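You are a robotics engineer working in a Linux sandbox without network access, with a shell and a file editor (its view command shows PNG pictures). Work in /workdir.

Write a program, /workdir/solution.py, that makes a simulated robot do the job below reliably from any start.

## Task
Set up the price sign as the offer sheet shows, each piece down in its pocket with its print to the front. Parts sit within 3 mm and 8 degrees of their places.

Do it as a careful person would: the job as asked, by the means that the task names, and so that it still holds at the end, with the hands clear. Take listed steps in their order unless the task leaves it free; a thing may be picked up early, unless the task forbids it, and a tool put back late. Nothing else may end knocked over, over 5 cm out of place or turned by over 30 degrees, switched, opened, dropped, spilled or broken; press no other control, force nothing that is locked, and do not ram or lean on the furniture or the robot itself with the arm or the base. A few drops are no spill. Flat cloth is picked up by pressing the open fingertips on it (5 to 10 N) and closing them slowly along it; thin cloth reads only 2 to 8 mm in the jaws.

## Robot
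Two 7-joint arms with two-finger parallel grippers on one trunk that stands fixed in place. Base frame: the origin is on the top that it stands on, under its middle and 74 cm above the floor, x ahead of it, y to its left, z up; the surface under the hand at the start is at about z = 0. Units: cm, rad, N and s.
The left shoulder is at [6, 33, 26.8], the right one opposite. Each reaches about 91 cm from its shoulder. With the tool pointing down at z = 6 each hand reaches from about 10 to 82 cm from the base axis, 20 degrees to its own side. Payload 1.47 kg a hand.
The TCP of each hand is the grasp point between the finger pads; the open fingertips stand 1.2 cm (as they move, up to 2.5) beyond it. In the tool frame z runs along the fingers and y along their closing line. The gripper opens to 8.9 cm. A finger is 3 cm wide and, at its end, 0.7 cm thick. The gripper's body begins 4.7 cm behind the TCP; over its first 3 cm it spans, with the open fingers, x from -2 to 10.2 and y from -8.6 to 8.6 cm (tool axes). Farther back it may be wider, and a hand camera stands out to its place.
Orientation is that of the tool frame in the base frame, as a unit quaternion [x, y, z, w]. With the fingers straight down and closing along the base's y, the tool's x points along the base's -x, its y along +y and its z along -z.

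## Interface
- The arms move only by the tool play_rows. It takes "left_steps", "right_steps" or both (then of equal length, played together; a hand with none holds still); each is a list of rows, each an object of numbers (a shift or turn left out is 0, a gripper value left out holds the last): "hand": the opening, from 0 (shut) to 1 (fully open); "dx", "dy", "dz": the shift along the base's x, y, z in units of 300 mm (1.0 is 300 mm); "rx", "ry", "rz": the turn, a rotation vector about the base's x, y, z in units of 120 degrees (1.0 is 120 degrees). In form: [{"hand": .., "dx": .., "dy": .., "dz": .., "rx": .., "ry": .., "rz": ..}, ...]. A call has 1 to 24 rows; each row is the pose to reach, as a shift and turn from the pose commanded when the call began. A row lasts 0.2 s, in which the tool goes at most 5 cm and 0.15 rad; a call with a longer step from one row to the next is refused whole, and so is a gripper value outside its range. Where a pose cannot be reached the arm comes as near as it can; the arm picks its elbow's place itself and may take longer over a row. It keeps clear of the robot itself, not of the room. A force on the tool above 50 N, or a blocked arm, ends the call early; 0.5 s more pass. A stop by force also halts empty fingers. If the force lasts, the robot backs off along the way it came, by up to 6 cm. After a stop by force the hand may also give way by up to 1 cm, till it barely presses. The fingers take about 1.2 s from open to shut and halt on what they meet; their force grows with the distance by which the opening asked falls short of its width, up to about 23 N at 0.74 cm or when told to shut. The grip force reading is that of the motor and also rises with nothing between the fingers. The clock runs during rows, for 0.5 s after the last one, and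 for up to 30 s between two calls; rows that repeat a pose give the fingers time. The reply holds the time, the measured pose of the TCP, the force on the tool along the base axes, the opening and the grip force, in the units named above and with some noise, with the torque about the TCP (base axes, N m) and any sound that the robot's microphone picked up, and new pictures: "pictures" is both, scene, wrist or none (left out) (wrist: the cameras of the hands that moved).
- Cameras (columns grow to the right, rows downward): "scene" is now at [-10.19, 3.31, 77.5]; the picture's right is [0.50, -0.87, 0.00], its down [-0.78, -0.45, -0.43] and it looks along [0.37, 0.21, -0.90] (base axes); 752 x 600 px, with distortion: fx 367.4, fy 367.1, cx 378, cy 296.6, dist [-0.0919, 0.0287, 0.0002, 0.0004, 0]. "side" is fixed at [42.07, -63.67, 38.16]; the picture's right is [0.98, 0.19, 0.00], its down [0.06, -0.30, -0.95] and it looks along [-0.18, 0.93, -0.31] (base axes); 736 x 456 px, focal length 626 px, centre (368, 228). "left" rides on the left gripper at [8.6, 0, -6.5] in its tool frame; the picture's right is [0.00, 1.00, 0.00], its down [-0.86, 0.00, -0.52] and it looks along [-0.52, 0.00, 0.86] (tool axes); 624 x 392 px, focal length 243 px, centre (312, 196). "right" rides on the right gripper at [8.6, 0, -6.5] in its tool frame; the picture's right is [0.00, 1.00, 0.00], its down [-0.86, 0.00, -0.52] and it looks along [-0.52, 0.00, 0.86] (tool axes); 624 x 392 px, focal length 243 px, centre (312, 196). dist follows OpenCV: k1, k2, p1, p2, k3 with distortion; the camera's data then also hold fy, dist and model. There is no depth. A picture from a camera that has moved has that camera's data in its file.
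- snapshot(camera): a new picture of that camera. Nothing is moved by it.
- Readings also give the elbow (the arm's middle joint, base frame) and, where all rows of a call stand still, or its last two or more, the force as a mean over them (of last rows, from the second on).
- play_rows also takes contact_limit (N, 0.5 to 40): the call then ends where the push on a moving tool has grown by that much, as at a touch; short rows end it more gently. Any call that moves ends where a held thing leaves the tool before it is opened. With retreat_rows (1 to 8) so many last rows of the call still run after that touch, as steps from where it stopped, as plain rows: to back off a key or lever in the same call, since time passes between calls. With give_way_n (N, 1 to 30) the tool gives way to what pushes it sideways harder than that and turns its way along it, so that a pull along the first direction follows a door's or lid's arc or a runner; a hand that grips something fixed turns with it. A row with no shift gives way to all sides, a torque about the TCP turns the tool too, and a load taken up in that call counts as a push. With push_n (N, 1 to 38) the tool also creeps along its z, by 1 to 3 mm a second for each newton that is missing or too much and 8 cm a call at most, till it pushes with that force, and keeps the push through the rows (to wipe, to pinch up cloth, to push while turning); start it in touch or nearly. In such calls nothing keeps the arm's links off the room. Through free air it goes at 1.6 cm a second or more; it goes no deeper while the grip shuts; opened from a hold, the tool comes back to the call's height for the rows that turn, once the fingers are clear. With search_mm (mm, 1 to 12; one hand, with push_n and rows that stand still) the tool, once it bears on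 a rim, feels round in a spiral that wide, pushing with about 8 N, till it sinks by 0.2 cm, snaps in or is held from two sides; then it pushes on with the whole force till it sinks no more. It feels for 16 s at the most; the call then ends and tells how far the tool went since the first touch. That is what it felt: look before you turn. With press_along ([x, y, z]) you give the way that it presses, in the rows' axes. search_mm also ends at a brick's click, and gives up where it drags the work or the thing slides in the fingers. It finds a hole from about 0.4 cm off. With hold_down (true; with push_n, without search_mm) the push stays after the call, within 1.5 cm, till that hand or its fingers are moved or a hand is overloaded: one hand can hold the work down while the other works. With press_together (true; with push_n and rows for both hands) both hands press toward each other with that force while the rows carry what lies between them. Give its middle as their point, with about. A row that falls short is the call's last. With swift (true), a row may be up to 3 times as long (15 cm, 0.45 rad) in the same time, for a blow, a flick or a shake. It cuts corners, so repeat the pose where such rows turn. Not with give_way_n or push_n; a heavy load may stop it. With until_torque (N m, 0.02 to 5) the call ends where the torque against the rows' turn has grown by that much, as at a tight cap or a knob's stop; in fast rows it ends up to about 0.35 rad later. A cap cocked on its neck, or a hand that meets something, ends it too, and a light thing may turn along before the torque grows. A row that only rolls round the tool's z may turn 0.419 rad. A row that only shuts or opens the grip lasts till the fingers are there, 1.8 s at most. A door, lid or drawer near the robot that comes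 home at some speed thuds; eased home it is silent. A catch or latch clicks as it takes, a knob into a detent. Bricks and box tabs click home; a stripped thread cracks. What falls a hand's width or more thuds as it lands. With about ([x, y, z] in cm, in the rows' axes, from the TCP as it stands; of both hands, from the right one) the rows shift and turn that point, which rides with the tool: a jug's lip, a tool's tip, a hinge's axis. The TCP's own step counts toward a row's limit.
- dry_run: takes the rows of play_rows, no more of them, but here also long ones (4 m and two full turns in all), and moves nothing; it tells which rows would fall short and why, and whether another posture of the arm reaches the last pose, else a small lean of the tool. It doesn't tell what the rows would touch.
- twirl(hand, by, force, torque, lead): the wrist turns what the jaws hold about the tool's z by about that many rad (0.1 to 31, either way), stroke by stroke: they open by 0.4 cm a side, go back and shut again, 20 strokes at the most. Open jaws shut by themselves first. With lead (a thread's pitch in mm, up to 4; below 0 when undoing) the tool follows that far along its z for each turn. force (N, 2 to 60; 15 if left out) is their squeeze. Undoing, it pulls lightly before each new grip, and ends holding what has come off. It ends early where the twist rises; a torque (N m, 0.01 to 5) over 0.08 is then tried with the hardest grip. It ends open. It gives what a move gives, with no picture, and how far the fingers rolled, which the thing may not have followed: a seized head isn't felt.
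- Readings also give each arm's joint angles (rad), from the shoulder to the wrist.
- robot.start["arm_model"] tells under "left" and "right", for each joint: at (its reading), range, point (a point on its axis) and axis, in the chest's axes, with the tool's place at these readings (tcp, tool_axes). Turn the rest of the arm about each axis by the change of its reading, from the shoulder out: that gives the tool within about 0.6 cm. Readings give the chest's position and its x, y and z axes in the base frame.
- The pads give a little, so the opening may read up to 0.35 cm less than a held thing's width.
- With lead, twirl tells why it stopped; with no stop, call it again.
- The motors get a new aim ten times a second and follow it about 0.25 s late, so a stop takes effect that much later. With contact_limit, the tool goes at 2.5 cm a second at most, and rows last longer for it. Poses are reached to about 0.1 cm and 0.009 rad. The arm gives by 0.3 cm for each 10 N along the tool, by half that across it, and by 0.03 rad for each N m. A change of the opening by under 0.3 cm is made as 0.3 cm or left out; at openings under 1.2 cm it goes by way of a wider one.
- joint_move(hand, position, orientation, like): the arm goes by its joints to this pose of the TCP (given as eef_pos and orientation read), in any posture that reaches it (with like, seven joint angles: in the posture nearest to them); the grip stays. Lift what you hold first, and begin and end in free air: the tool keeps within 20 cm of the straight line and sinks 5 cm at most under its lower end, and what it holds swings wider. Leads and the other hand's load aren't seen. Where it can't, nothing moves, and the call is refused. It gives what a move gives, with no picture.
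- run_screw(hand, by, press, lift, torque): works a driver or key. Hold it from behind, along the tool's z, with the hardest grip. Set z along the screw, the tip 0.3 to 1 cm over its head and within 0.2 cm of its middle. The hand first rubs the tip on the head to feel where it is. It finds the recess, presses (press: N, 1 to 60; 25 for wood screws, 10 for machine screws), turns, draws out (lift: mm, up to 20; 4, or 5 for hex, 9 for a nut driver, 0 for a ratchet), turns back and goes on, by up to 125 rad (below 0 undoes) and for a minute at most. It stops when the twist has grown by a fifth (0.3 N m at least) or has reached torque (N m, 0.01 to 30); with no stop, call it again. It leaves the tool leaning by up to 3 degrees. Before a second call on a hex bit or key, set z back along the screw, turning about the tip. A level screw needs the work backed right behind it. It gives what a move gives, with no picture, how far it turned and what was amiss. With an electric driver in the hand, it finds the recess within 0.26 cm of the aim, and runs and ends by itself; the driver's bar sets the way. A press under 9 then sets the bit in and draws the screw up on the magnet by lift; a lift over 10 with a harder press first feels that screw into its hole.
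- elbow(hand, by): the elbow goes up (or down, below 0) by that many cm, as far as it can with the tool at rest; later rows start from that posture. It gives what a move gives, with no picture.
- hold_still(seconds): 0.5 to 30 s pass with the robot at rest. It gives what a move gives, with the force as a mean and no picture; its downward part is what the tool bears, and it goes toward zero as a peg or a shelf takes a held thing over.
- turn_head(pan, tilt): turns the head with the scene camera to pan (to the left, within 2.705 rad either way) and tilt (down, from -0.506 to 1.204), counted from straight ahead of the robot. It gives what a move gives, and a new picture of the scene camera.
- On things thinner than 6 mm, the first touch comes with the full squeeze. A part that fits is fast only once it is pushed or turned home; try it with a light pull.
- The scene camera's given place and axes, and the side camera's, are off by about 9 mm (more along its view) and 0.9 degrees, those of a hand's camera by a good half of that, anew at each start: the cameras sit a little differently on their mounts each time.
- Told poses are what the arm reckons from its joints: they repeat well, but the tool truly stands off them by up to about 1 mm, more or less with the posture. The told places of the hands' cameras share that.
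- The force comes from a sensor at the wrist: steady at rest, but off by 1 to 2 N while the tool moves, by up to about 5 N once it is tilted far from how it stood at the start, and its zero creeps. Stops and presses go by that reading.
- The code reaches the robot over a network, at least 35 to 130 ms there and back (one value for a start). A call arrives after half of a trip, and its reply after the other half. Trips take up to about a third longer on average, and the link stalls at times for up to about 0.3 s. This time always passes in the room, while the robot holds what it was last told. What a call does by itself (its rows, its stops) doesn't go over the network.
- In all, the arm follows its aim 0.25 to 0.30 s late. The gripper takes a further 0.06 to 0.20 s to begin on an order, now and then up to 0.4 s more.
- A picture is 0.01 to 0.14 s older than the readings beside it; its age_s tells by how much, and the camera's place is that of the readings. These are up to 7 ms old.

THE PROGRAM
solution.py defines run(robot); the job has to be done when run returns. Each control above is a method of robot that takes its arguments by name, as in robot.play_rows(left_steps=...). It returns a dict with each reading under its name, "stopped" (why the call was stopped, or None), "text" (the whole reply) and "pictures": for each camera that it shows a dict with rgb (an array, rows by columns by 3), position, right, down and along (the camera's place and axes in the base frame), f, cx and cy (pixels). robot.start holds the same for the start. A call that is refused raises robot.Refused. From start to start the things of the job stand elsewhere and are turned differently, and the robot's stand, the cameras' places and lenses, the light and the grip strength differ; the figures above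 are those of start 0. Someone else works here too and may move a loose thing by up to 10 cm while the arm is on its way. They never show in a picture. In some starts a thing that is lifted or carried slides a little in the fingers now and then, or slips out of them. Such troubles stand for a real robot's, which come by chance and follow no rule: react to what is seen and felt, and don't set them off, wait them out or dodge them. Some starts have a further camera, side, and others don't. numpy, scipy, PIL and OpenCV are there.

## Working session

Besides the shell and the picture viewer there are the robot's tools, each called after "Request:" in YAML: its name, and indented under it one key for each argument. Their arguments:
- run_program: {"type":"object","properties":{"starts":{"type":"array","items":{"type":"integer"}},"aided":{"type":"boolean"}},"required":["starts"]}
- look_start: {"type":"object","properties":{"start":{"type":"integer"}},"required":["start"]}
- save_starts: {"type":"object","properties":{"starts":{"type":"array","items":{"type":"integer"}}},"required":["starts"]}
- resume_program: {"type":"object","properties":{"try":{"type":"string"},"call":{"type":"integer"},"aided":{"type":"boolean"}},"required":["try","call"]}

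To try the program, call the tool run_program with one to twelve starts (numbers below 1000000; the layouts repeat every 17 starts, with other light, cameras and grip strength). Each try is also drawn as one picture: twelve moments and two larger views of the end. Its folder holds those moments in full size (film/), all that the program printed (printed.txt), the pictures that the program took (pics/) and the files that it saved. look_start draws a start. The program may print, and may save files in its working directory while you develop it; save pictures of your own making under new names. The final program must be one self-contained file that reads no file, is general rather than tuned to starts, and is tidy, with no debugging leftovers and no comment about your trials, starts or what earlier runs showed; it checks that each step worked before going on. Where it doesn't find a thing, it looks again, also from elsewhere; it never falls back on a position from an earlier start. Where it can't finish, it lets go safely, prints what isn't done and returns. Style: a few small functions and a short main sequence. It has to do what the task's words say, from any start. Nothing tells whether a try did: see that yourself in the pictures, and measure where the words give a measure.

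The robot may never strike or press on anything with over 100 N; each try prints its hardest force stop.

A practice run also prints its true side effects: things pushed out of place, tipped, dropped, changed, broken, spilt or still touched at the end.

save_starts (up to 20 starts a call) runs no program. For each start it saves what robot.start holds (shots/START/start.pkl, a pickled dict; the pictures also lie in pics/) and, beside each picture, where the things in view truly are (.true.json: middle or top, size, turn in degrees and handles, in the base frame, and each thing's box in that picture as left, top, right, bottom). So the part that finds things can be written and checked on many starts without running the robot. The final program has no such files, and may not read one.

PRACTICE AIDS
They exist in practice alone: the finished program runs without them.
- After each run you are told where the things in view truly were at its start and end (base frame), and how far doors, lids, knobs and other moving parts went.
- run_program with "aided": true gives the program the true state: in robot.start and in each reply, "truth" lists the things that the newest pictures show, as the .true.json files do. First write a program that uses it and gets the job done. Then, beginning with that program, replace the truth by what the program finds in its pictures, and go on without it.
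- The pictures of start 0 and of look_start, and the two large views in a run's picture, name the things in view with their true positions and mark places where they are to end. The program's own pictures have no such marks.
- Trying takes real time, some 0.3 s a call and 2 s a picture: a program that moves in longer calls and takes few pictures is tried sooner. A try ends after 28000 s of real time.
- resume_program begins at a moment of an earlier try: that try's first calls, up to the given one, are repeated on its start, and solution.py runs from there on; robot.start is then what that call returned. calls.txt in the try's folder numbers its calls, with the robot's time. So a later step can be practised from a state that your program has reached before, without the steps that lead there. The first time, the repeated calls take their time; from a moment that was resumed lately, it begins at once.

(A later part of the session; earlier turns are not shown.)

```bash
cd /workdir; wc -l src/*.py; cat src/a_geometry.py src/b_arm.py
```

```text
  119 src/a_geometry.py
  218 src/b_arm.py
  309 src/c_vision.py
  120 src/d_reading.py
  129 src/e_planning.py
  131 src/f_cell.py
  172 src/g_work.py
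   58 src/z_dev.py
 1256 total
"""Set up the price sign as the offer sheet shows.

The hand cameras survey the table and read the sheet and the pieces; each piece is then carried to its
pocket, by way of the table if it has to be stood up or gripped anew. Lengths are in cm, angles in rad.
"""
import collections
import contextlib
import functools
import itertools
from dataclasses import dataclass, field, replace

import cv2
import numpy as np
from scipy import ndimage
from scipy.optimize import linear_sum_assignment
from scipy.spatial.transform import Rotation

X, Y, Z = np.eye(3)
CORNERS = np.array(list(itertools.product((-.5, .5), repeat=3)))
EDGES = np.array([pair for pair in itertools.combinations(CORNERS, 2) if (pair[0] != pair[1]).sum() == 1])


class Trouble(Exception):
    """A step did not work."""


# ---------------------------------------------------------------- geometry

def turn(vector):
    return cv2.Rodrigues(np.asarray(vector, float))[0]


def rotvec(matrix):
    return Rotation.from_matrix(matrix).as_rotvec()


def length(vectors):
    return np.linalg.norm(vectors, axis=-1)


@dataclass(eq=False)
class Box:
    """A pose with a size; without a size it is just a pose."""
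    p: np.ndarray = (0, 0, 0)
    R: np.ndarray = field(default_factory=lambda: np.eye(3))
    size: np.ndarray = (0, 0, 0)

    def __post_init__(self):
        self.p, self.size = np.array(self.p, float), np.array(self.size, float)

    def __matmul__(self, other):
        return replace(other, p=self.out(other.p), R=self.R @ other.R)

    def out(self, points):
        return points @ self.R.T + self.p

    def into(self, points):
        return (points - self.p) @ self.R

    def inverse(self):
        return Box(-self.p @ self.R, self.R.T)

    def shifted(self, by):
        return replace(self, p=self.p + by)

    def grown(self, by):
        return replace(self, size=self.size + 2 * by)

    def off(self, other):
        """The distance and the angle to another pose."""
        return length(self.p - other.p), length(rotvec(self.R @ other.R.T))

    def distance(self, points):
        """How far the points are from the box, negative inside."""
        d = abs(self.into(points)) - self.size / 2
        return length(d.clip(0)) + d.max(-1).clip(None, 0)

    def surface(self, step=1.0):
        axes = [np.linspace(-.5, .5, int(np.ceil(s / step)) + 1) for s in self.size]
        grid = np.stack(np.meshgrid(*axes), -1).reshape(-1, 3)
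        return self.out(grid[abs(grid).max(1) > .499] * self.size)


def clearance(points, boxes, enough=3.0):
    """The least distance from the points to the boxes, but no more than enough."""
    low, high = points.min(0), points.max(0)
    middle, radius = (low + high) / 2, length(high - low) / 2
    gaps = abs(np.einsum("bi,bij->bj", middle - [b.p for b in boxes], [b.R for b in boxes])) - [b.size / 2 for b in boxes]
    near = np.flatnonzero(length(gaps.clip(0)) < radius + enough)
    return min([enough] + [boxes[i].distance(points).min() for i in near])


def hidden(eye, points, boxes):
    """Which points lie in or behind a box, as seen from the eye."""
    rays, covered = points - eye, np.zeros(len(points), bool)
    if not len(points) or not boxes:
        return covered
    middle, centres = rays.mean(0), np.array([b.p for b in boxes]) - eye
    miss = length(centres - np.outer((centres @ middle / (middle @ middle)).clip(0, 1), middle))
    for i in np.flatnonzero(miss < length([b.size for b in boxes]) / 2 + length(rays - middle).max()):
        origin, half, along = boxes[i].into(eye)[:, None], boxes[i].size[:, None] / 2 - .02, (rays @ boxes[i].R).T + 1e-9
        a, b = (-half - origin) / along, (half - origin) / along
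        covered |= np.minimum(a, b).max(0).clip(0) < np.maximum(a, b).min(0).clip(None, 1)
    return covered


# Pieces, stand and sheet share their axes: x to the reader's right, y away from the reader, z up.
THICK, HIGH = 1.4, 4.8
HEADER, PLATE, DIGIT = 17.0, 9.0, 3.2
TIERS = [Box((0, y, top / 2), size=(25, deep, top)) for y, deep, top in ((-4.1, 5, 1.6), (.9, 5, 5.8), (5, 3.2, 10))]
RIMS = [Box((0, y, z), size=(wide, 2.2, 1)) for y, z, wide in ((-5, 2.1, 24.2), (0, 6.3, 24.2), (5, 10.5, 18.2))]
POCKETS = [Box((x, y, floor + HIGH / 2), size=(long, THICK, HIGH)) for y, floor in ((-5, 1.6), (0, 5.8))
           for x, long in ((-7.05, PLATE), (.3, DIGIT), (5.53, DIGIT), (9.72, DIGIT))]
POCKETS += [Box((0, 5, 10 + HIGH / 2), size=(HEADER, THICK, HIGH))]
SHEET = [Box((0, -2.9, 13.25), turn(X * -.468), (42, .4, 29.7)), Box((0, 6.7, 13.25), turn(X * .22), (42, .4, 27)),
         Box((0, 0, .2), size=(42, 19.3, .4))]
TABLE = Box((30, 0, -10), size=(300, 300, 20))
POST = [Box((0, 0, 4.8), turn(Z * a), (9.2, 3.8, 9.6)) for a in np.arange(4) * np.pi / 4]
POST += [Box((-2, 0, 10.8), size=(19.5, 5.2, 2.8)), Box((-8, 0, 44), turn(Y * -.25), (4, 4, 68))]


# ---------------------------------------------------------------- the arms

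WIDE = 8.89
PARKED = np.array([-1.5, -.7, 0, 2.3, 0, 1.5, 0])  # joint angles: folded up and turned outward
CAMERA = Box((8.6, 0, -6.5), turn(Y * -.542) @ turn(Z * np.pi / 2))
HAND = [Box((0, 0, -6.3), size=(5, 11.4, 3.2)), Box((0, 0, -11.5), size=(7, 10.6, 7.2)),
        Box((-4.2, 0, -10.2), size=(2.4, 2.8, 4.4)), Box((9.4, 0, -8.4), size=(3.4, 3.2, 3.8)),
        Box((6, 0, -10.5), turn(Y * -.6), (5.4, 1.4, 1.4))]


def tool_axes(heading, lean=0.0):
    """Fingers down, the hand camera looking along heading, the fingers leant that way by lean."""
    return turn(Z * heading) @ turn(Y * -lean) @ np.diag([-1., 1, -1])


def fingertip(opening):
    """How far the fingertips stand beyond the TCP."""
    return np.sqrt(5.5 ** 2 - (opening / 2 - .9) ** 2) - 3.02


def fingers(opening):
    boxes = []
    for side in (-1, 1):
        tip = np.array([0, side * opening / 2, fingertip(opening)])
        boxes += [Box(tip + (0, side * .35, -.45), size=(3, .7, .9)), Box(tip + (0, side * .7, -2.65), size=(3.1, 1.4, 3.7)),
                  Box(tip + (0, side * 2.9, -6.35), turn(X * side * -.68), (2.6, 4.8, 1.4))]
    return boxes


@functools.cache
def hand_points(opening):
    return np.vstack([box.surface(.8) for box in fingers(opening)] + [box.surface(1.6) for box in HAND])


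class Arm:
    """One arm: its kinematics, its last readings and its moves."""

    def __init__(self, robot, name):
        self.robot, self.name, self.reading = robot, name, robot.start
        model = robot.start["arm_model"][name]
        chest = Box(robot.start["chest position"], np.array(robot.start["chest axes"]).T)
        self.at, self.points = np.array(model["at"]), chest.out(np.array(model["point"]))
        self.axes = np.array(model["axis"]) @ chest.R.T
        self.low, self.high = np.array(model["range"]).T + [[.06], [-.06]]
        self.home = chest @ Box(model["tcp"], turn(rotvec(np.array(model["tool_axes"]).T)))
        self.base, self.side = self.points[0] * (1, 1, 0), np.sign(self.points[0, 1])
        self.column = [Box(self.base + Z * 16, turn(Z * a), (11, 4.6, 32)) for a in np.arange(4) * np.pi / 4]
        self.column += [Box(self.base + (-2, 0, 1), size=(17, 12.6, 2))]
        self.mount = np.zeros(6)  # how its camera's true shift and turn differ from the told ones
        self.table_colour, self.came_from = None, self.joints

    def read(self, key):
        return np.array(self.reading[f"{self.name}_{key}"], float)

    @property
    def pose(self):
        return Box(self.read("eef_pos"), Rotation.from_quat(self.read("orientation")).as_matrix())

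    @property
    def joints(self):
        return self.read("joint angles")

    @property
    def opening(self):
        return round(float(self.read("grip_width")), 1)

    def forward(self, q):
        """The tool's pose, and a point and the axis of each joint."""
        R, t, points, axes = np.eye(3), np.zeros(3), [], []
        for point, axis, angle in zip(self.points, self.axes, q - self.at):
            points.append(R @ point + t)
            axes.append(R @ axis)
            R = R @ turn(axis * angle)
            t = points[-1] - R @ point
        return Box(R @ self.home.p + t, R @ self.home.R), np.array(points), np.array(axes)

    def solve(self, goal, q, free_wrist=False):
        """The joint angles near q that reach the goal, or None."""
        for step in range(25):
            tool, points, axes = self.forward(q)
            error = np.r_[goal.p - tool.p, 20 * cv2.Rodrigues(goal.R @ tool.R.T)[0].ravel()]
            if length(error) < .05:
                return q
            J = np.vstack([np.cross(axes, tool.p - points).T, 20 * axes.T])
            for _ in range(2):
                d = J.T @ np.linalg.solve(J @ J.T + .3 * np.eye(6), error)
                J = J * ~((q <= self.low) & (d < 0) | (q >= self.high) & (d > 0))
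            q = q + d / max(1, abs(d).max() / .4)
            if free_wrist and step < 8:
                q[6] = (q[6] + np.pi) % (2 * np.pi) - np.pi
            q = q.clip(self.low, self.high)
        return None

    def postures(self, goal, boxes):
        """Joint angles that reach the goal with the links clear of the boxes, the plainest first."""
        away = goal.out(Z * -20) - self.base
        for swivel, wrist in ((0, 0), (.6, 0), (-.6, 0), (0, 1.5), (0, -1.5), (0, 2.8), (0, -2.8)):
            q = np.array([np.arctan2(away[1], away[0]) * self.axes[0, 2] - swivel, -.2, swivel, 2.3, wrist, np.cos(wrist), 0])
            tool, _, axes = self.forward(q)
            q[6] = np.arctan2(np.cross(tool.R[:, 0], goal.R[:, 0]) @ axes[6], tool.R[:, 0] @ goal.R[:, 0])
            q = self.solve(goal, q, free_wrist=True)
            if q is not None and self.link_room(q, boxes) > 0:
                yield q

    def skeleton(self, q):
        """The bends of the arm from the shoulder to the hand, and the axis that each link swings about."""
        tool, points, axes = self.forward(q)
        forearm = points[4] + axes[4] * ((points[3] - points[4]) @ axes[4])
        return [*points[1:4], forearm, points[4], tool.out(Z * -24.7), tool.out(Z * -17)], axes[[1, 3, 3, 3, 5, 5]]

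    def link_room(self, q, boxes):
        """How far the links stay from the boxes, and the wrist from the arm's own column and shoulder."""
        bends, _ = self.skeleton(q)
        links = np.vstack([np.linspace(a, b, n + 1)[1:] for a, b, n in zip(bends, bends[1:], (6, 1, 2, 7, 2, 2))])
        boxes = [box for box in boxes if box not in self.column]
        return min(clearance(links[1:-4], boxes, 9) - 6.5, clearance(links[-4:], boxes + self.column, 7) - 4.6,
                   length(links[-5:] - bends[0]).min() - 13)

    def boxes(self, q, opening):
        """The arm above its column and its hand, in boxes."""
        bends, axes = self.skeleton(q)
        boxes = [Box(bends[0], turn(self.axes[0] * q[0]), (12, 23, 12))]
        for a, b, axis, wide in zip(bends, bends[1:], axes, (13, 13, 13, 11, 11, 8)):
            along = (b - a) / length(b - a)
            across = np.cross(axis, along) / length(np.cross(axis, along))
            boxes.append(Box((a + b) / 2, np.c_[across, np.cross(along, across), along], (9, wide, length(b - a) + 8)))
        tool = self.forward(q)[0]
        return boxes + [tool @ box for box in HAND + fingers(opening)]

    def call(self, control, **arguments):
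        """Run a control; raises Trouble if it is refused, else returns why it was stopped, or None."""
        try:
            self.reading = getattr(self.robot, control)(**arguments)
        except self.robot.Refused as refusal:
            raise Trouble(f"{control} was refused: {refusal}") from None
        return self.reading["stopped"]

    def rows(self, poses):
        """The poses as rows, counted from where the tool stands."""
        here, rows, spin = self.pose, [], np.zeros(3)
        for pose in poses:
            short = rotvec(pose.R @ here.R.T)
            spin = min(short, short * (1 - 2 * np.pi / max(length(short), 1e-6)), key=lambda v: length(v - spin))
            values = np.r_[(pose.p - here.p) / 30, spin / np.radians(120)]
            rows.append(dict(zip(("dx", "dy", "dz", "rx", "ry", "rz"), values.tolist())))
        return {f"{self.name}_steps": rows}

    def reaches(self, path):
        return "fall short" not in self.robot.dry_run(**self.rows(path))["text"]

    def follow(self, path, step=3.0, **options):
        """Move straight through the poses; returns why the move was stopped, or None."""
        poses = subdivide([self.pose, *path], step, .13)
        for first in range(0, len(poses), 24):
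            stopped = self.call("play_rows", **self.rows(poses[first:first + 24]), **options)
            if stopped:
                return stopped
        return None

    def move(self, path, step=3.0, **options):
        stopped = self.follow(path, step, **options)
        if stopped:
            raise Trouble(f"the {self.name} arm was stopped: {stopped}")

    def grip(self, opening):
        self.call("play_rows", **{f"{self.name}_steps": [{"hand": opening / WIDE}]})

    def swing(self, q, goal=None, halvings=2):
        """Move by the joints to q, in shorter stretches if that is refused; tells whether it was allowed."""
        goal = goal or self.forward(q)[0]
        try:
            stopped = self.call("joint_move", hand=self.name, position=goal.p.tolist(), like=q.tolist(),
                                orientation=Rotation.from_matrix(goal.R).as_quat().tolist())
        except Trouble:
            return halvings > 0 and self.swing((self.joints + q) / 2, None, halvings - 1) and self.swing(q, goal, halvings - 1)
        if stopped:
            raise Trouble(f"the {self.name} arm was stopped: {stopped}")
        return True

    def travel(self, goal, q, boxes):
        """Take the empty hand to the goal and the posture q, if need be by backing out and by way of raised postures."""
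        hand, boxes = hand_points(self.opening), boxes + [TABLE.shifted(Z * HIGH)]

        def room(step):
            return min(self.link_room(step, boxes) + 1, clearance(self.forward(step)[0].out(hand), boxes) - .8)

        for back, shares in itertools.product(([], [self.came_from]), ((), (.5,), (0,), (1,), (0, 1))):
            here, least = self.joints, min(0, room(self.joints) - .1)
            between = [start + (q - start) * share for start in back or [here] for share in shares]
            ways = back + [np.r_[way[0] + .7 * way[2], -.5, 0, 2.1, way[4:]] for way in between]
            steps = [step for a, b in zip([here] + ways, ways + [q]) for step in np.linspace(a, b, int(abs(b - a).max() / .08) + 2)]
            if all(room(step) > least * (index < 4) for index, step in enumerate(steps)) and all(map(self.swing, ways)):
                self.came_from = self.joints
                if self.swing(q, goal):
                    return True
                if abs(self.joints - q).max() < .5:
                    break
        return False

    def can_follow(self, q, path, boxes):
        """Whether the arm, starting from q, gets through the poses with its links clear and its wrist unwound."""
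        for pose in subdivide(path, 5, .25):
            last, q = q, self.solve(pose, q)
            if q is None or abs(q[6]) > 2.9 or abs(q - last).max() > .8 or self.link_room(q, boxes) < 0:
                return False
        return True


def subdivide(path, step, angle):
    """The poses after the first along the straight lines of the path, at most step and angle apart."""
    poses = []
    for a, b in zip(path, path[1:]):
        spin = rotvec(b.R @ a.R.T)
        count = int(max(length(b.p - a.p) / step, length(spin) / angle)) + 1
        poses += [Box(a.p + (b.p - a.p) * s, turn(spin * s) @ a.R) for s in np.arange(1, count + 1) / count]
    return poses
```

```bash
cd /workdir; cat src/c_vision.py
```

```text
# ---------------------------------------------------------------- finding things

WHITE, COLOURED, DARK, BARE = range(4)
TABLE_TINT = np.array([-.155, 0, .155])  # the logarithm of the light blue top's colour against white
LIKENESS = np.array([[1, 0, .3, 0], [0, 1, 0, 0], [.5, 0, 1, 0]])  # white may lie in shade, and dark may gleam
RESTING, LOOSE = np.diag([1, 1, 0, 0, 0, .3]), np.diag([1, 1, 1, .3, .3, .3])
NEAR = (.6, .4, .3, .3)  # how far from the expected outline each round of a fit looks for edges
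MOUNT_ERROR = np.array([.4, .4, .4, .012, .012, .012])
CELL, GRID = .5, np.moveaxis(np.mgrid[-10:76:.5, -70:70:.5, .25:15:.5], 0, -1).astype(np.float32)
FLOOR = GRID[:, :, 0]
STANCES = [np.eye(3), turn(Y * np.pi / 2), turn(X * np.pi / 2)]  # upright, on end and flat


@dataclass(eq=False)
class Thing(Box):
    """A piece, or with a shape of several boxes the stand; freedom holds the ways that a fit may move it."""
    kind: int = WHITE
    freedom: np.ndarray = field(default_factory=lambda: RESTING)
    shape: list = None
    colour: np.ndarray = None
    glyph: np.ndarray = None

    def parts(self):
        return [self @ box for box in self.shape or [Box(size=self.size)]]


def ramp(values, low, high):
    return ((values - low) / (high - low)).clip(0, 1)


def parts_of(things):
    return [box for thing in things for box in thing.parts()]


class View:
    """A picture from a hand's camera; blinds are the boxes of the robot at that moment."""

    def __init__(self, arm, picture, blinds):
        self.arm, self.blinds = arm, blinds
        self.told = Box(picture["position"], turn(rotvec(np.c_[picture["right"], picture["down"], picture["along"]])))
        self.f, self.centre = picture["f"], np.array([picture["cx"], picture["cy"]]) - .5
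        self.rgb = cv2.GaussianBlur(picture["rgb"].astype(np.float32), (0, 0), .7)

    def kinds(self):
        """For each pixel, how far it counts as white, coloured, dark or bare table."""
        tint, brightness = self.tint(cv2.GaussianBlur(self.rgb, (0, 0), .7))
        solid = ramp(length(tint - TABLE_TINT), .06, .13)
        coloured = ramp(length(tint), .24, .34) * solid
        dark = ramp(-brightness, .6, .9) * (1 - coloured)
        light = 1 - coloured - dark
        return np.float32(np.dstack([light * solid, coloured, dark, light * (1 - solid)]))

    def tint(self, rgb):
        """The logarithms of the colour against white and of the brightness against the table."""
        ratio = np.log((rgb + 4) / (self.arm.table_colour + 4))
        return ratio - ratio.mean(-1, keepdims=True) + TABLE_TINT, ratio.mean(-1)

    @property
    def camera(self):
        return self.told @ Box(self.arm.mount[:3], turn(self.arm.mount[3:]))

    def project(self, points):
        seen = self.camera.into(points)
        return seen[..., :2] / seen[..., 2:].clip(.01) * self.f + self.centre

    def sees(self, points, boxes):
        inside = (abs(self.project(points) - self.centre) < self.centre - 5).all(-1)
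        inside[inside] = ~hidden(self.camera.p, points[inside], self.blinds + boxes)
        return inside

    def over_table(self, boxes):
        """The pixels that lie within the table's outline and show neither the robot nor the boxes."""
        bare = cv2.morphologyEx(np.uint8(self.kinds[..., BARE] > .5), cv2.MORPH_OPEN, np.ones((9, 9)))
        _, labels, stats, _ = cv2.connectedComponentsWithStats(bare)
        mask, table = np.zeros(bare.shape, np.uint8), np.uint8(bare & (stats[labels, cv2.CC_STAT_AREA] > 3000))
        if table.any():
            cv2.fillConvexPoly(mask, cv2.convexHull(cv2.findNonZero(table)), 1)
        for box in self.blinds + boxes:
            points = box.grown(.3).surface(3)
            points = points[self.camera.into(points)[:, 2] > 1]
            if len(points) > 2:
                cv2.fillConvexPoly(mask, cv2.convexHull(np.int32(self.project(points))), 0)
        return mask

    def outline(self, thing, boxes, reach):
        """Look for the thing's outline within reach of where it should be.

        Gives its visible points, the pixels that each moves per cm, how many pixels farther out the edge is found,
        and how sure that edge is.
        """
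        camera = self.camera
        points, normals = map(np.vstack, zip(*[silhouette(box, camera.p) for box in thing.parts()]))
        visible, beyond = self.sees(points + normals * .15, boxes), 3 * (points + normals * .15) - 2 * camera.p
        if thing.shape:
            visible &= ~hidden(camera.p, beyond, thing.parts())
        points, normals, backed = points[visible], normals[visible], hidden(camera.p, beyond[visible], boxes)
        if not len(points):
            return points, normals, np.zeros(0), np.zeros(0)
        outward = (normals @ camera.R)[:, :2]
        gain = normals * (self.f / camera.into(points)[:, 2] / length(outward))[:, None]
        span = np.ceil(reach * np.median(length(gain))) + 3
        steps = np.arange(-span, span + .1, .5)
        line = self.project(points)[:, None] + steps[:, None] * (outward / length(outward)[:, None])[:, None]
        rgb, kinds = sample(self.rgb, line), sample(self.kinds, line)
        contrast = length(rgb - np.roll(rgb, 1, 1) + np.roll(rgb, -1, 1) - rgb)
        evidence = np.cumsum(kinds[..., thing.kind] - kinds[..., BARE], 1) / 2
        strength = contrast * np.exp(np.where(backed[:, None], -(2 * steps / span) ** 2,
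                                              2 * (evidence - evidence.max(1, keepdims=True) + 2).clip(None, 0)))
        each, best = np.arange(len(points)), strength[:, 4:-4].argmax(1) + 4
        before, peak, after = (contrast[each, best + k] for k in (-1, 0, 1))
        offset = steps[best] + ((after - before) / (2 * peak - before - after).clip(1e-3) / 4).clip(-.5, .5)
        sure = ramp(strength[each, best], 3, 7) * (kinds[each, best - 4] @ LIKENESS[thing.kind]) * (peak >= np.maximum(before, after) * .95)
        return points, gain, offset, sure


def sample(image, pixels):
    if not len(pixels):
        return np.zeros(pixels.shape[:-1] + image.shape[2:])
    rows = np.float32(pixels).reshape(len(pixels), -1, 2)
    return cv2.remap(image, rows, None, cv2.INTER_LINEAR).reshape(pixels.shape[:-1] + image.shape[2:])


@functools.cache
def edge_points(size):
    """Points along a box's edges, each with its edge's direction and the signs of the two faces that meet there."""
    counts = [max(3, int(length((b - a) * size) / .6)) for a, b in EDGES]
    points = np.vstack([np.linspace(a, b, 2 * n + 1)[1::2] for (a, b), n in zip(EDGES, counts)]) * size
    return points, np.repeat(EDGES[:, 1] - EDGES[:, 0], counts, 0), np.repeat(EDGES.sum(1), counts, 0)


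def silhouette(box, eye):
    """Points on the box's outline as seen from the eye, and the directions that lead out of it."""
    points, along, faces = edge_points(tuple(box.size))
    eye = box.into(eye)
    rim = (faces * eye > box.size / 2).sum(1) == 1
    normals = np.cross(points[rim] - eye, along[rim])
    normals *= (np.sign((normals * points[rim]).sum(1)) / length(normals))[:, None]
    return box.out(points[rim]), normals @ box.R.T


def fit(things, views, boxes, reaches=NEAR, arms=()):
    """Move the things, and the cameras of the arms on their mounts, until the outlines agree with the views."""
    for reach in reaches:
        rows, offsets, weights = [], [], []
        for index, thing in enumerate(things):
            others = boxes + parts_of(other for other in things if other is not thing)
            for view in views:
                points, gain, offset, sure = view.outline(thing, others, reach)
                row, camera = np.zeros((len(points), len(things) + len(arms), 6)), view.camera
                row[:, index] = np.c_[gain, np.cross(points - thing.p, gain)] @ thing.freedom
                if view.arm in arms:
                    pull = gain @ camera.R
                    row[:, len(things) + arms.index(view.arm)] = -np.c_[pull, np.cross(camera.into(points), pull)] * MOUNT_ERROR
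                rows.append(row)
                offsets.append(offset)
                weights.append(sure)
        J, offsets, weights = np.vstack(rows), np.concatenate(offsets), np.concatenate(weights)
        J = J.reshape(len(J), 6 * (len(things) + len(arms)))
        drift, step = np.concatenate([np.zeros(6 * len(things))] + [arm.mount / MOUNT_ERROR for arm in arms]), 0 * J.sum(0)
        for tolerance in (4, 2, 1, .7):
            weighted = J.T * (weights / (1 + ((offsets - J @ step) / tolerance) ** 2) ** 2)
            step = np.linalg.solve(weighted @ J + 3 * np.eye(len(step)), weighted @ offsets - 3 * drift)
        steps = step.reshape(-1, 6)
        for thing, step in zip(things, steps):
            move = thing.freedom @ step
            thing.p, thing.R = thing.p + move[:3], turn(move[3:]) @ thing.R
        for arm, step in zip(arms, steps[len(things):]):
            arm.mount = arm.mount + step * MOUNT_ERROR


def support(thing, views, boxes):
    """The share of the thing's visible outline that the views bear out, and the number of its visible points."""
    _, gain, offset, sure = map(np.concatenate, zip(*[view.outline(thing, boxes, .3) for view in views]))
    agrees = ramp(sure, .1, .5) * ramp(-abs(offset) / (.6 + .12 * length(gain)), -1.5, -.75)
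    return agrees.sum() / max(len(agrees), 1), len(agrees)


def is_gone(piece, view, boxes):
    """Whether the view shows bare table where the piece should be."""
    points = piece.grown(-.4).surface(.7)
    points = points[view.sees(points, boxes) & (length(points - view.camera.p) < 32)]
    return sample(view.kinds[..., BARE], view.project(points)).sum() > .6 * (len(points) + 10)


def table_colour(views):
    """The commonest colour that the views show over the middle of the table."""
    points = GRID[50:124:2, 60:220:2, 0].reshape(-1, 3)
    rgb = np.vstack([sample(view.rgb, view.project(points[view.sees(points, [])])) for view in views])
    tint = np.log((rgb + 4) / (rgb + 4).mean(1, keepdims=True))
    return np.median(rgb[length(tint - np.median(tint, 0)) < .08], 0)


def tally(views, points, boxes):
    """For each point of the grid, how many views show it as white, coloured, dark or bare table."""
    return sum(sample(view.kinds * view.over_table(boxes)[..., None], view.project(points)) for view in views)


def find_table(views):
    """The table's top as a flat box, as far as the grid reaches."""
    low, high = np.percentile(FLOOR[tally(views, FLOOR, [])[..., BARE] > 1.5], (1, 99), 0)
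    return Box((low + high) / 2, size=high - low)


def clusters(counts, kind):
    """The connected groups of cells that the views agree on as being of that kind, the largest first."""
    labels, _ = ndimage.label((counts[..., kind] > 1.9) & (counts[..., BARE] < .2 * counts[..., kind]))
    groups = [GRID[where] for where in ndimage.value_indices(labels, ignore_value=0).values()]
    return sorted(groups, key=len, reverse=True)


def settle(piece, seeds, counts, random):
    """The piece at the pose near the seeds that has the most of its kind just inside and the least just outside."""
    spacing, radius = length(piece.size) / 12 + .5, length(piece.size) / 2
    inner, outer = (Box(size=piece.size).grown(by).surface(spacing) for by in (-.25, .6))
    volume, free = counts[..., piece.kind] - counts[..., BARE], piece.freedom.diagonal() > 0
    places = np.where(free[:3], random.choice(seeds, 600), piece.p)
    spins = Rotation.from_rotvec(random.uniform(-np.pi, np.pi, (600, 3)) * free[3:]).as_matrix() @ piece.R
    for spread in (1.2, .9, .6, .4, .3, .2, .1):
        inside, outside = (ndimage.map_coordinates(
            volume, ((points @ spins.transpose(0, 2, 1) + places[:, None] - GRID[0, 0, 0]) / CELL).T, order=1,
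            mode="nearest").mean(0) for points in (inner, outer))
        best = np.repeat(np.argsort(outside - inside)[:25], 8)
        noise = random.normal(0, spread, (len(best), 6)) * free * (np.arange(len(best)) % 8 > 0)[:, None]
        places, spins = places[best] + noise[:, :3], Rotation.from_rotvec(noise[:, 3:] / radius).as_matrix() @ spins[best]
    return replace(piece, p=places[0], R=spins[0])


def best_fit(guesses, views, boxes, reaches=NEAR):
    """Fit each guess to the views; gives the one that they bear out best and the share of it that they do."""
    results = []
    for guess in guesses:
        fit([guess], views, boxes, reaches)
        share, count = support(guess, views, boxes)
        results.append(((share - .5) * count, guess, share * min(1, count / 50)))
    return max(results, key=lambda result: result[0])[1:]


def stand_guesses(views, boxes):
    """The stand with its front along each side of the darkest large patch on the table."""
    counts = tally(views, FLOOR, boxes)
    solid = np.uint8((counts.sum(-1) > 1.9) & (counts[..., BARE] < .9))
    labels, _ = ndimage.label(cv2.morphologyEx(solid, cv2.MORPH_OPEN, cv2.getStructuringElement(cv2.MORPH_ELLIPSE, (15, 15))))
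    darkest = np.bincount(labels.ravel(), (counts[..., DARK] * (labels > 0)).ravel()).argmax()
    corners = np.c_[cv2.boxPoints(cv2.minAreaRect(FLOOR[labels == darkest][:, :2].copy())), np.zeros(4)]
    for front in (corners + np.roll(corners, 1, 0)) / 2:
        back = corners.mean(0) - front
        R = turn(Z * np.arctan2(-back[0], back[1]))
        yield Thing(front + R @ Y * 6.5, R, (25, 13.2, 11), DARK, shape=TIERS + RIMS)


def find_stand(last, views, boxes, arms):
    """The stand, where it last was or elsewhere; fitting it also tells how the cameras sit on their mounts."""
    guesses = [*stand_guesses(views, boxes), *([replace(last)] if last else [])]
    stand, mounts = best_fit(guesses, views, boxes, (1.2, .8, .5, .3))[0], [arm.mount for arm in arms]
    fit([stand], views, boxes, (1.2, 1, .8, .6, .4, .3), arms)
    if support(stand, views, boxes)[0] < .35:
        for arm, mount in zip(arms, mounts):
            arm.mount = mount
        raise Trouble("the stand is not to be seen")
    return stand


def guess_piece(kind, seeds, counts, views, boxes, random):
    """The piece that best explains the seeds: at rest on the table or, failing that, in any pose."""
    sizes = [np.array([long, THICK, HIGH]) for long in ((DIGIT,) if kind == WHITE else (PLATE, HEADER))]
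    resting = [settle(Thing(Z * abs(R @ size) / 2, R, size, kind), seeds, counts, random) for size in sizes for R in STANCES]
    piece, share = best_fit(resting, views, boxes)
    if share < .7:
        loose = [settle(Thing(size=size, kind=kind, freedom=LOOSE), seeds, counts, random) for size in sizes * 3]
        other, other_share = best_fit(loose, views, boxes)
        if other_share > share + .12:
            return other, other_share
    return piece, share


def still_there(pieces, views, boxes):
    """Those of the pieces that the views show where they last were."""
    fitted = [replace(piece) for piece in pieces]
    if fitted:
        fit(fitted, views, boxes)
    return [new for new, old in zip(fitted, pieces) if np.all(np.less(new.off(old), (.6, .2)))
            and support(new, views, boxes + [other for other in fitted if other is not new])[0] > .6]


def find_pieces(known, views, stand, boxes, random):
    """The known pieces and all others in the views: first those in the pockets, then the rest."""
    counts, pieces, boxes = tally(views, GRID, boxes), list(known), boxes + stand.parts()
    near = ndimage.find_objects(np.uint8(stand.distance(FLOOR) < 5))[0]
    for view in views:  # where the stand shows through, there is no piece either
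        counts[near, BARE] += sample(view.kinds[..., DARK], view.project(GRID[near])) * view.sees(GRID[near], boxes) / 2
    for pocket in POCKETS:
        guess = stand @ Thing(pocket.p, pocket.R, pocket.size, WHITE if pocket.size[0] == DIGIT else COLOURED, LOOSE)
        if all(piece.distance(guess.p) > .3 for piece in pieces):
            piece, share = best_fit([guess], views, boxes + pieces)
            pieces += [piece] * bool(share > .45)
    for kind in (COLOURED, WHITE):
        for seeds in clusters(counts, kind):
            tried = []
            while len(tried) < 3:
                seeds = seeds[np.min([box.distance(seeds) for box in boxes + [p.grown(.8) for p in pieces + tried]], 0) > 0]
                if len(seeds) < 15:
                    break
                piece, share = guess_piece(kind, seeds, counts, views, boxes + pieces, random)
                apart = clearance(piece.grown(-.5).surface(), boxes + pieces) > 0
                (pieces if share > .55 and apart else tried).append(piece)
    return pieces
```

```bash
cd /workdir; cat src/d_reading.py src/e_planning.py
```

```text
# ---------------------------------------------------------------- reading the print

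PANEL = SHEET[0] @ Box((0, 0, -.5), size=(35.6, .4, 20.6))  # the dark drawing of the sign on the sheet
SHARP = 4.0  # pixels per cm at which print can be read
UNLIKE = .36  # the mismatch from which on two pieces are not the same


def sheet_guesses(view):
    """Where the sheet stands, going by the lower corners of each dark four-sided patch with cells in it."""
    contours, tree = cv2.findContours(np.uint8(view.kinds[..., DARK] > .4), cv2.RETR_CCOMP, cv2.CHAIN_APPROX_SIMPLE)
    areas, camera = np.array([cv2.contourArea(contour) for contour in contours]), view.camera
    foot = PANEL.out(Z * -PANEL.size[2] / 2)
    for index in np.flatnonzero(areas > 4000):
        corners = cv2.approxPolyDP(cv2.convexHull(contours[index]), .15 * areas[index] ** .5, True)[:, 0]
        if len(corners) == 4 and (areas[tree[0, :, 3] == index] > areas[index] / 60).sum() > 3:
            rays = np.c_[(corners - view.centre) / view.f, np.ones(4)] @ camera.R.T
            a, b = (camera.p + ray * (foot[2] - camera.p[2]) / ray[2] for ray in rays[np.argsort(rays[:, 2] / length(rays))[:2]])
            right = (b - a) * np.sign(np.cross(b - a, a - camera.p)[2])
            R = turn(Z * np.arctan2(right[1], right[0]))
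            if abs(length(right) - PANEL.size[0]) < 5:
                yield Thing((a + b) / 2 - R @ foot, R, (42, 19.3, 26.5), shape=SHEET)


def find_sheet(views):
    guesses = [guess for view in views for guess in sheet_guesses(view)]
    sheet, share = best_fit(guesses, views, [], (2.5, 1.5, 1, .6, .4)) if guesses else (None, 0)
    if share < .15:
        raise Trouble("the offer sheet is not to be seen")
    return sheet


def face_points(box, margin, step=.1):
    """A grid over the box's front, from its top left."""
    wide, high = box.size[[0, 2]] / 2 - margin
    x, z = np.meshgrid(np.arange(-wide, wide + step / 2, step), np.arange(high, -high - step / 2, -step))
    return box.out(np.dstack([x, np.full_like(x, -box.size[1] / 2 - .03), z]))


def sharpness(eye, f, box):
    """The pixels per cm that the box's front has, seen from the eye, where it is most foreshortened."""
    return -f * box.into(eye)[1] / length(eye - box.p) ** 2


def print_points(box, boxes):
    """Points over the middle of the box's front, without those behind a pocket's rim."""
    points = face_points(box, min(box.size[0] / 5, 1.2), .4).reshape(-1, 3)
    return points[(points[:, 2] > box.p[2] - .8) | (np.min([other.distance(points) for other in boxes], 0) > .5)]


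def clear_views(box, views, boxes):
    """The views that show the middle of the box's front, each with its sharpness, the sharpest first."""
    points = print_points(box, boxes)
    ranked = sorted(((sharpness(view.camera.p, view.f, box), view) for view in views), key=lambda pair: -pair[0])
    return [(sharp, view) for sharp, view in ranked if sharp > 2 and view.sees(points, boxes).mean() > .88]


def read_print(picture, covered=np.False_):
    """The print in a picture of a face: its contrast, its shape cut to its extent, and its rise over the middle."""
    grey, border = np.float32(picture.mean(-1)), ~ndimage.binary_erosion(np.ones(picture.shape[:2]), iterations=4)
    ground = np.median(grey[border & ~covered] if np.any(border & ~covered) else grey)
    grey[covered] = ground
    low, high = np.percentile(grey, (4, 96))
    ink = cv2.morphologyEx(grey * (1 if high - ground > ground - low else -1), cv2.MORPH_TOPHAT, np.ones((19, 19)))
    full = np.percentile(ink[3:-3, 3:-3], 97)
    labels, _ = ndimage.label(ink > full / 2)
    inked = (labels > 0) & ~np.isin(labels, np.r_[labels[0], labels[-1], labels[:, 0], labels[:, -1]])
    x, y, wide, high = cv2.boundingRect(np.uint8(inked & (np.bincount(labels.ravel())[labels] > 40)))
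    if high < 20:
        return full / (ground + 10), None, 0
    glyph = ndimage.gaussian_filter(cv2.resize(ink[y:y + high, x:x + wide], (24, 24), interpolation=cv2.INTER_AREA), 1)
    glyph -= glyph.mean()
    return full / (ground + 10), glyph / np.linalg.norm(glyph), (len(ink) - high) / 2 - y


def read_sheet(sheet, stand, views, boxes):
    """What belongs in each pocket: a piece at its place there, with the colour and the print that the sheet shows."""
    for _, view in clear_views(sheet @ PANEL, views, boxes):
        picture = sample(view.rgb, view.project(face_points(sheet @ PANEL, -1.5)))
        value = picture.max(-1)
        labels, _ = ndimage.label(value > np.percentile(value, (10, 90)) @ (.68, .32))
        cells = [(rows, columns) for rows, columns in ndimage.find_objects(labels)
                 if 45 < rows.stop - rows.start < 70 and columns.stop - columns.start > 40]
        cells.sort(key=lambda cell: (-round(cell[0].start / 65 - .3), cell[1].start))
        cells = [picture[cell][4:-4, 4:-4] for cell in cells]
        if len(cells) == len(POCKETS) and all(read_print(cell)[1] is not None for cell in cells):
            return [stand @ Thing(pocket.p, pocket.R, pocket.size, glyph=read_print(cell)[1],
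                                  colour=view.tint(np.median(cell, (0, 1)))[0]) for pocket, cell in zip(POCKETS, cells)]
    raise Trouble("the offer sheet cannot be read")


def read_face(face, views, boxes):
    """The sharpness of the best view of the face and what read_print makes of it; an unseen face may be printed."""
    for sharp, view in clear_views(face, views, boxes)[:1]:
        points = face_points(face, .25)
        covered = ndimage.binary_dilation(~view.sees(points, boxes), iterations=2)
        return sharp, *read_print(sample(view.rgb, view.project(points)), covered)
    return 0, .25, None, 0


def colour_of(piece, views, boxes):
    points = piece.grown(-.4).surface()
    return np.median(np.vstack([view.tint(sample(view.rgb, view.project(points[view.sees(points, boxes)])))[0] for view in views]), 0)


def mismatch(piece, wanted):
    """How unlike the piece is to the wanted one: near 0 if it is the same, 0.3 if unread print may make it so."""
    unread = piece.glyph is None or wanted.glyph is None
    shape = .3 if unread else (1 - (piece.glyph * wanted.glyph).sum()) * (DIGIT / piece.size[0]) ** .5
    hues = [thing.colour / max(length(thing.colour), .4) for thing in (piece, wanted)]
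    return shape + 2 * max(0, length(hues[0] - hues[1]) - .35) + abs(piece.size[0] - wanted.size[0])


def match(wanted, pieces):
    """For each wanted piece, the one among the pieces that is like it, or None."""
    costs = np.array([[mismatch(piece, other) + min(length(piece.p - other.p), 20) / 1000 for piece in pieces] for other in wanted])
    costs = costs.reshape(len(wanted), len(pieces)).clip(None, UNLIKE)
    pairs = {row: pieces[column] for row, column in zip(*linear_sum_assignment(costs)) if costs[row, column] < UNLIKE}
    return [pairs.get(row) for row in range(len(wanted))]


# ---------------------------------------------------------------- planning a move

ABOVE = 3.5  # a carried piece halts this far over its place


def upward(box):
    """The box's own axis that points up the most, with its sign."""
    return np.round(box.R[2] / abs(box.R[2]).max() * .5001)


def height(box):
    return abs(box.R[2]) @ box.size


@dataclass(eq=False)
class Grasp:
    """The tool's pose in a piece's axes: as the hand comes to it, and once the fingers have squared it up."""
    meet: Box
    hold: Box
    width: float
    opening: float
    style: tuple
    cost: float


def grasps_of(piece):
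    """The ways to take the piece from above."""
    found = []
    for across in np.eye(3)[(piece.size < 5) & (abs(piece.R[2]) < .72)]:
        up = upward(Box(R=piece.R * (1 - across)))
        along = np.cross(across, up)
        width, half, top = across @ piece.size, abs(along) @ piece.size / 2, abs(up) @ piece.size / 2
        offsets = {0, half / 2, -half / 2, half - 1.6, 1.6 - half} if half > 4 else {0}
        for flip, lean, roll in itertools.product((0, np.pi), np.radians(range(-60, 61, 15)), (0, .17, -.17, .35, -.35)):
            R = np.c_[along, across, up] @ tool_axes(flip, lean)
            lowest = .25 + 1.5 * abs(np.sin(lean)) - top
            for offset, level, play in itertools.product(offsets, {max(lowest, h) for h in (min(.2, top - 2.2), .2, top - 1.3)}, (2, 1.2)):
                hold = Box(along * offset + up * level - R[:, 2] * fingertip(width), R)
                pivot = Box(up * (top + level) / 2)
                cost = 2 * lean ** 2 + 8 * abs(roll) + .1 * abs(offset) + .3 * abs(level - .2) + .3 * (width - play)
                if level < top + .2 and (width == THICK or not roll):
                    found.append(Grasp(pivot @ Box(R=turn(along * roll)) @ pivot.inverse() @ hold, hold, width,
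                                       round(width + play, 1), (*across, flip, lean, roll), cost))
    return found


def hand_room(tool, grasp, opening, piece, boxes):
    """How far the open hand stays from the piece and the boxes on its way down to the pose, and the shut one from the boxes."""
    opened, shut = (tool.out(hand_points(width)) for width in (opening, grasp.width))
    room = clearance(np.vstack([opened + Z * rise for rise in (0, 1.3, 3, 5, 8)]), boxes + [piece], 1)
    return room if room < 0 else min(room, clearance(np.vstack([shut, shut + Z * 1.5]), boxes, 1) + .1)


def over(tool, piece, by):
    """The tool's pose raised until its fingertips are that far above the piece."""
    return tool.shifted(Z * (piece.p[2] + height(piece) / 2 + by - tool.out(hand_points(THICK))[:, 2].min()))


def routes(start, goal, things):
    """Paths for a piece from the start to over the goal: the short, low ones that pass over few things first."""
    hover, aside, found = goal.shifted(Z * ABOVE), np.cross(Z, goal.p - start.p + 1e-3), []
    quaternion = Rotation.from_matrix(goal.R @ start.R.T).as_quat(canonical=True)
    short = 2 * np.arctan2(quaternion[2], quaternion[3])
    tilt = rotvec(turn(Z * -short) @ goal.R @ start.R.T)
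    yaws = [yaw for yaw in short + np.array([0, 2, -2]) * np.pi if abs(yaw) < 5]
    for bulge in (0, 8, -8, 16, -16, 26, -26):
        middle = (start.p + goal.p) / 2 + aside / length(aside) * bulge
        track = np.vstack([np.linspace(start.p, middle, 8), np.linspace(middle, goal.p, 8)[1:]]) * (1, 1, 0)
        crossed = np.mean(np.min([box.distance(track[1:-2] + Z) for box in things], 0) < 2 + start.size[0] / 4)
        for gap, yaw, early in itertools.product((3, 7, 12, 17), yaws, (.5, 0, 1)):
            first = max(gap + height(start) / 2, start.p[2] + 2.5)
            second = max(first, gap + height(goal) / 2)
            levels = np.interp(range(15), (0, 7, 14), (first, second, max(second, hover.p[2] + 2.5)))
            cost = length(np.diff(track, axis=0)).sum() / 40 + 3 * crossed + gap / 8 + abs(yaw) / 4 + abs(early - .5)
            found.append((cost, track + np.outer(levels, Z), np.interp(range(15), (0, 7, 14), (0, early, 1)), yaw))
    for _, track, shares, yaw in sorted(found, key=lambda route: route[0]):
        yield [Box(point, turn(Z * yaw * share) @ turn(tilt * share) @ start.R) for point, share in zip(track, shares)] + [hover]


class Planner:
    """Finds ways to move one piece; boxes holds each arm's obstacles, things what stands on the table."""

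    def __init__(self, piece, grasps, boxes, things):
        self.piece, self.grasps, self.boxes, self.things = piece, grasps, boxes, things
        self.pick_room, self.pick_postures = functools.cache(self.pick_room), functools.cache(self.pick_postures)

    def pick_room(self, arm, grasp):
        pick = self.piece @ grasp.meet
        return hand_room(pick, grasp, grasp.opening, self.piece, self.boxes[arm]) if pick.R[2, 2] < -.45 else -1

    def pick_postures(self, arm, grasp):
        """Postures high over the piece from which the arm can come down to the grasp."""
        pick = self.piece @ grasp.meet
        path = [over(pick, self.piece, 8), pick]
        raised = (arm.solve(path[0], q) for q in arm.postures(pick, self.boxes[arm]))
        return list(itertools.islice((q for q in raised if q is not None and arm.can_follow(q, path, self.boxes[arm])), 2))

    def carry(self, arm, postures, grasp, goal):
        """A posture and the tool's path from it to over the goal, or None."""
        pick, place, boxes = self.piece @ grasp.meet, goal @ grasp.hold, self.boxes[arm]
        if not postures or next(arm.postures(place, boxes), None) is None:
            return None
        held = grasp.hold.inverse() @ Box(size=self.piece.size)
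        load = np.vstack([hand_points(grasp.width), held.surface()])
        paths = ([pose @ grasp.hold for pose in route] for route in routes(pick @ held, goal, self.things))
        free = (path for path in paths if all(clearance(pose.out(load), boxes) > 1 for pose in path[-2::-1]))
        for path in itertools.islice(free, 12):
            for q in postures:
                if arm.can_follow(q, [over(pick, self.piece, 8), pick, *path, place], boxes):
                    return q, path
        return None

    def plans(self, goal):
        """Arm, grasp, posture and path for each way to the goal: first the plain ones with room to spare."""
        arms = sorted(self.boxes, key=lambda arm: length(arm.base - .7 * self.piece.p - .3 * goal.p))
        for margin, dearest, twist in ((.45, 1.3, 1.8), (.45, 9, 9), (.15, 9, 9)):
            tried = set()
            for grasp, arm in itertools.product(self.grasps, arms):
                place = goal @ grasp.hold
                if (grasp.cost > dearest or place.R[2, 2] > -.48 or abs(place.R[2, 1]) > .1 or (arm, grasp.style) in tried
                        or length(arm.base - self.piece.p) > 85 or self.pick_room(arm, grasp) < margin
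                        or hand_room(place, grasp, round(grasp.width + 1, 1), goal, self.boxes[arm]) < margin):
                    continue
                tried.add((arm, grasp.style))
                way = self.carry(arm, [q for q in self.pick_postures(arm, grasp) if abs(q[4]) < twist], grasp, goal)
                if way:
                    yield arm, grasp, *way
```

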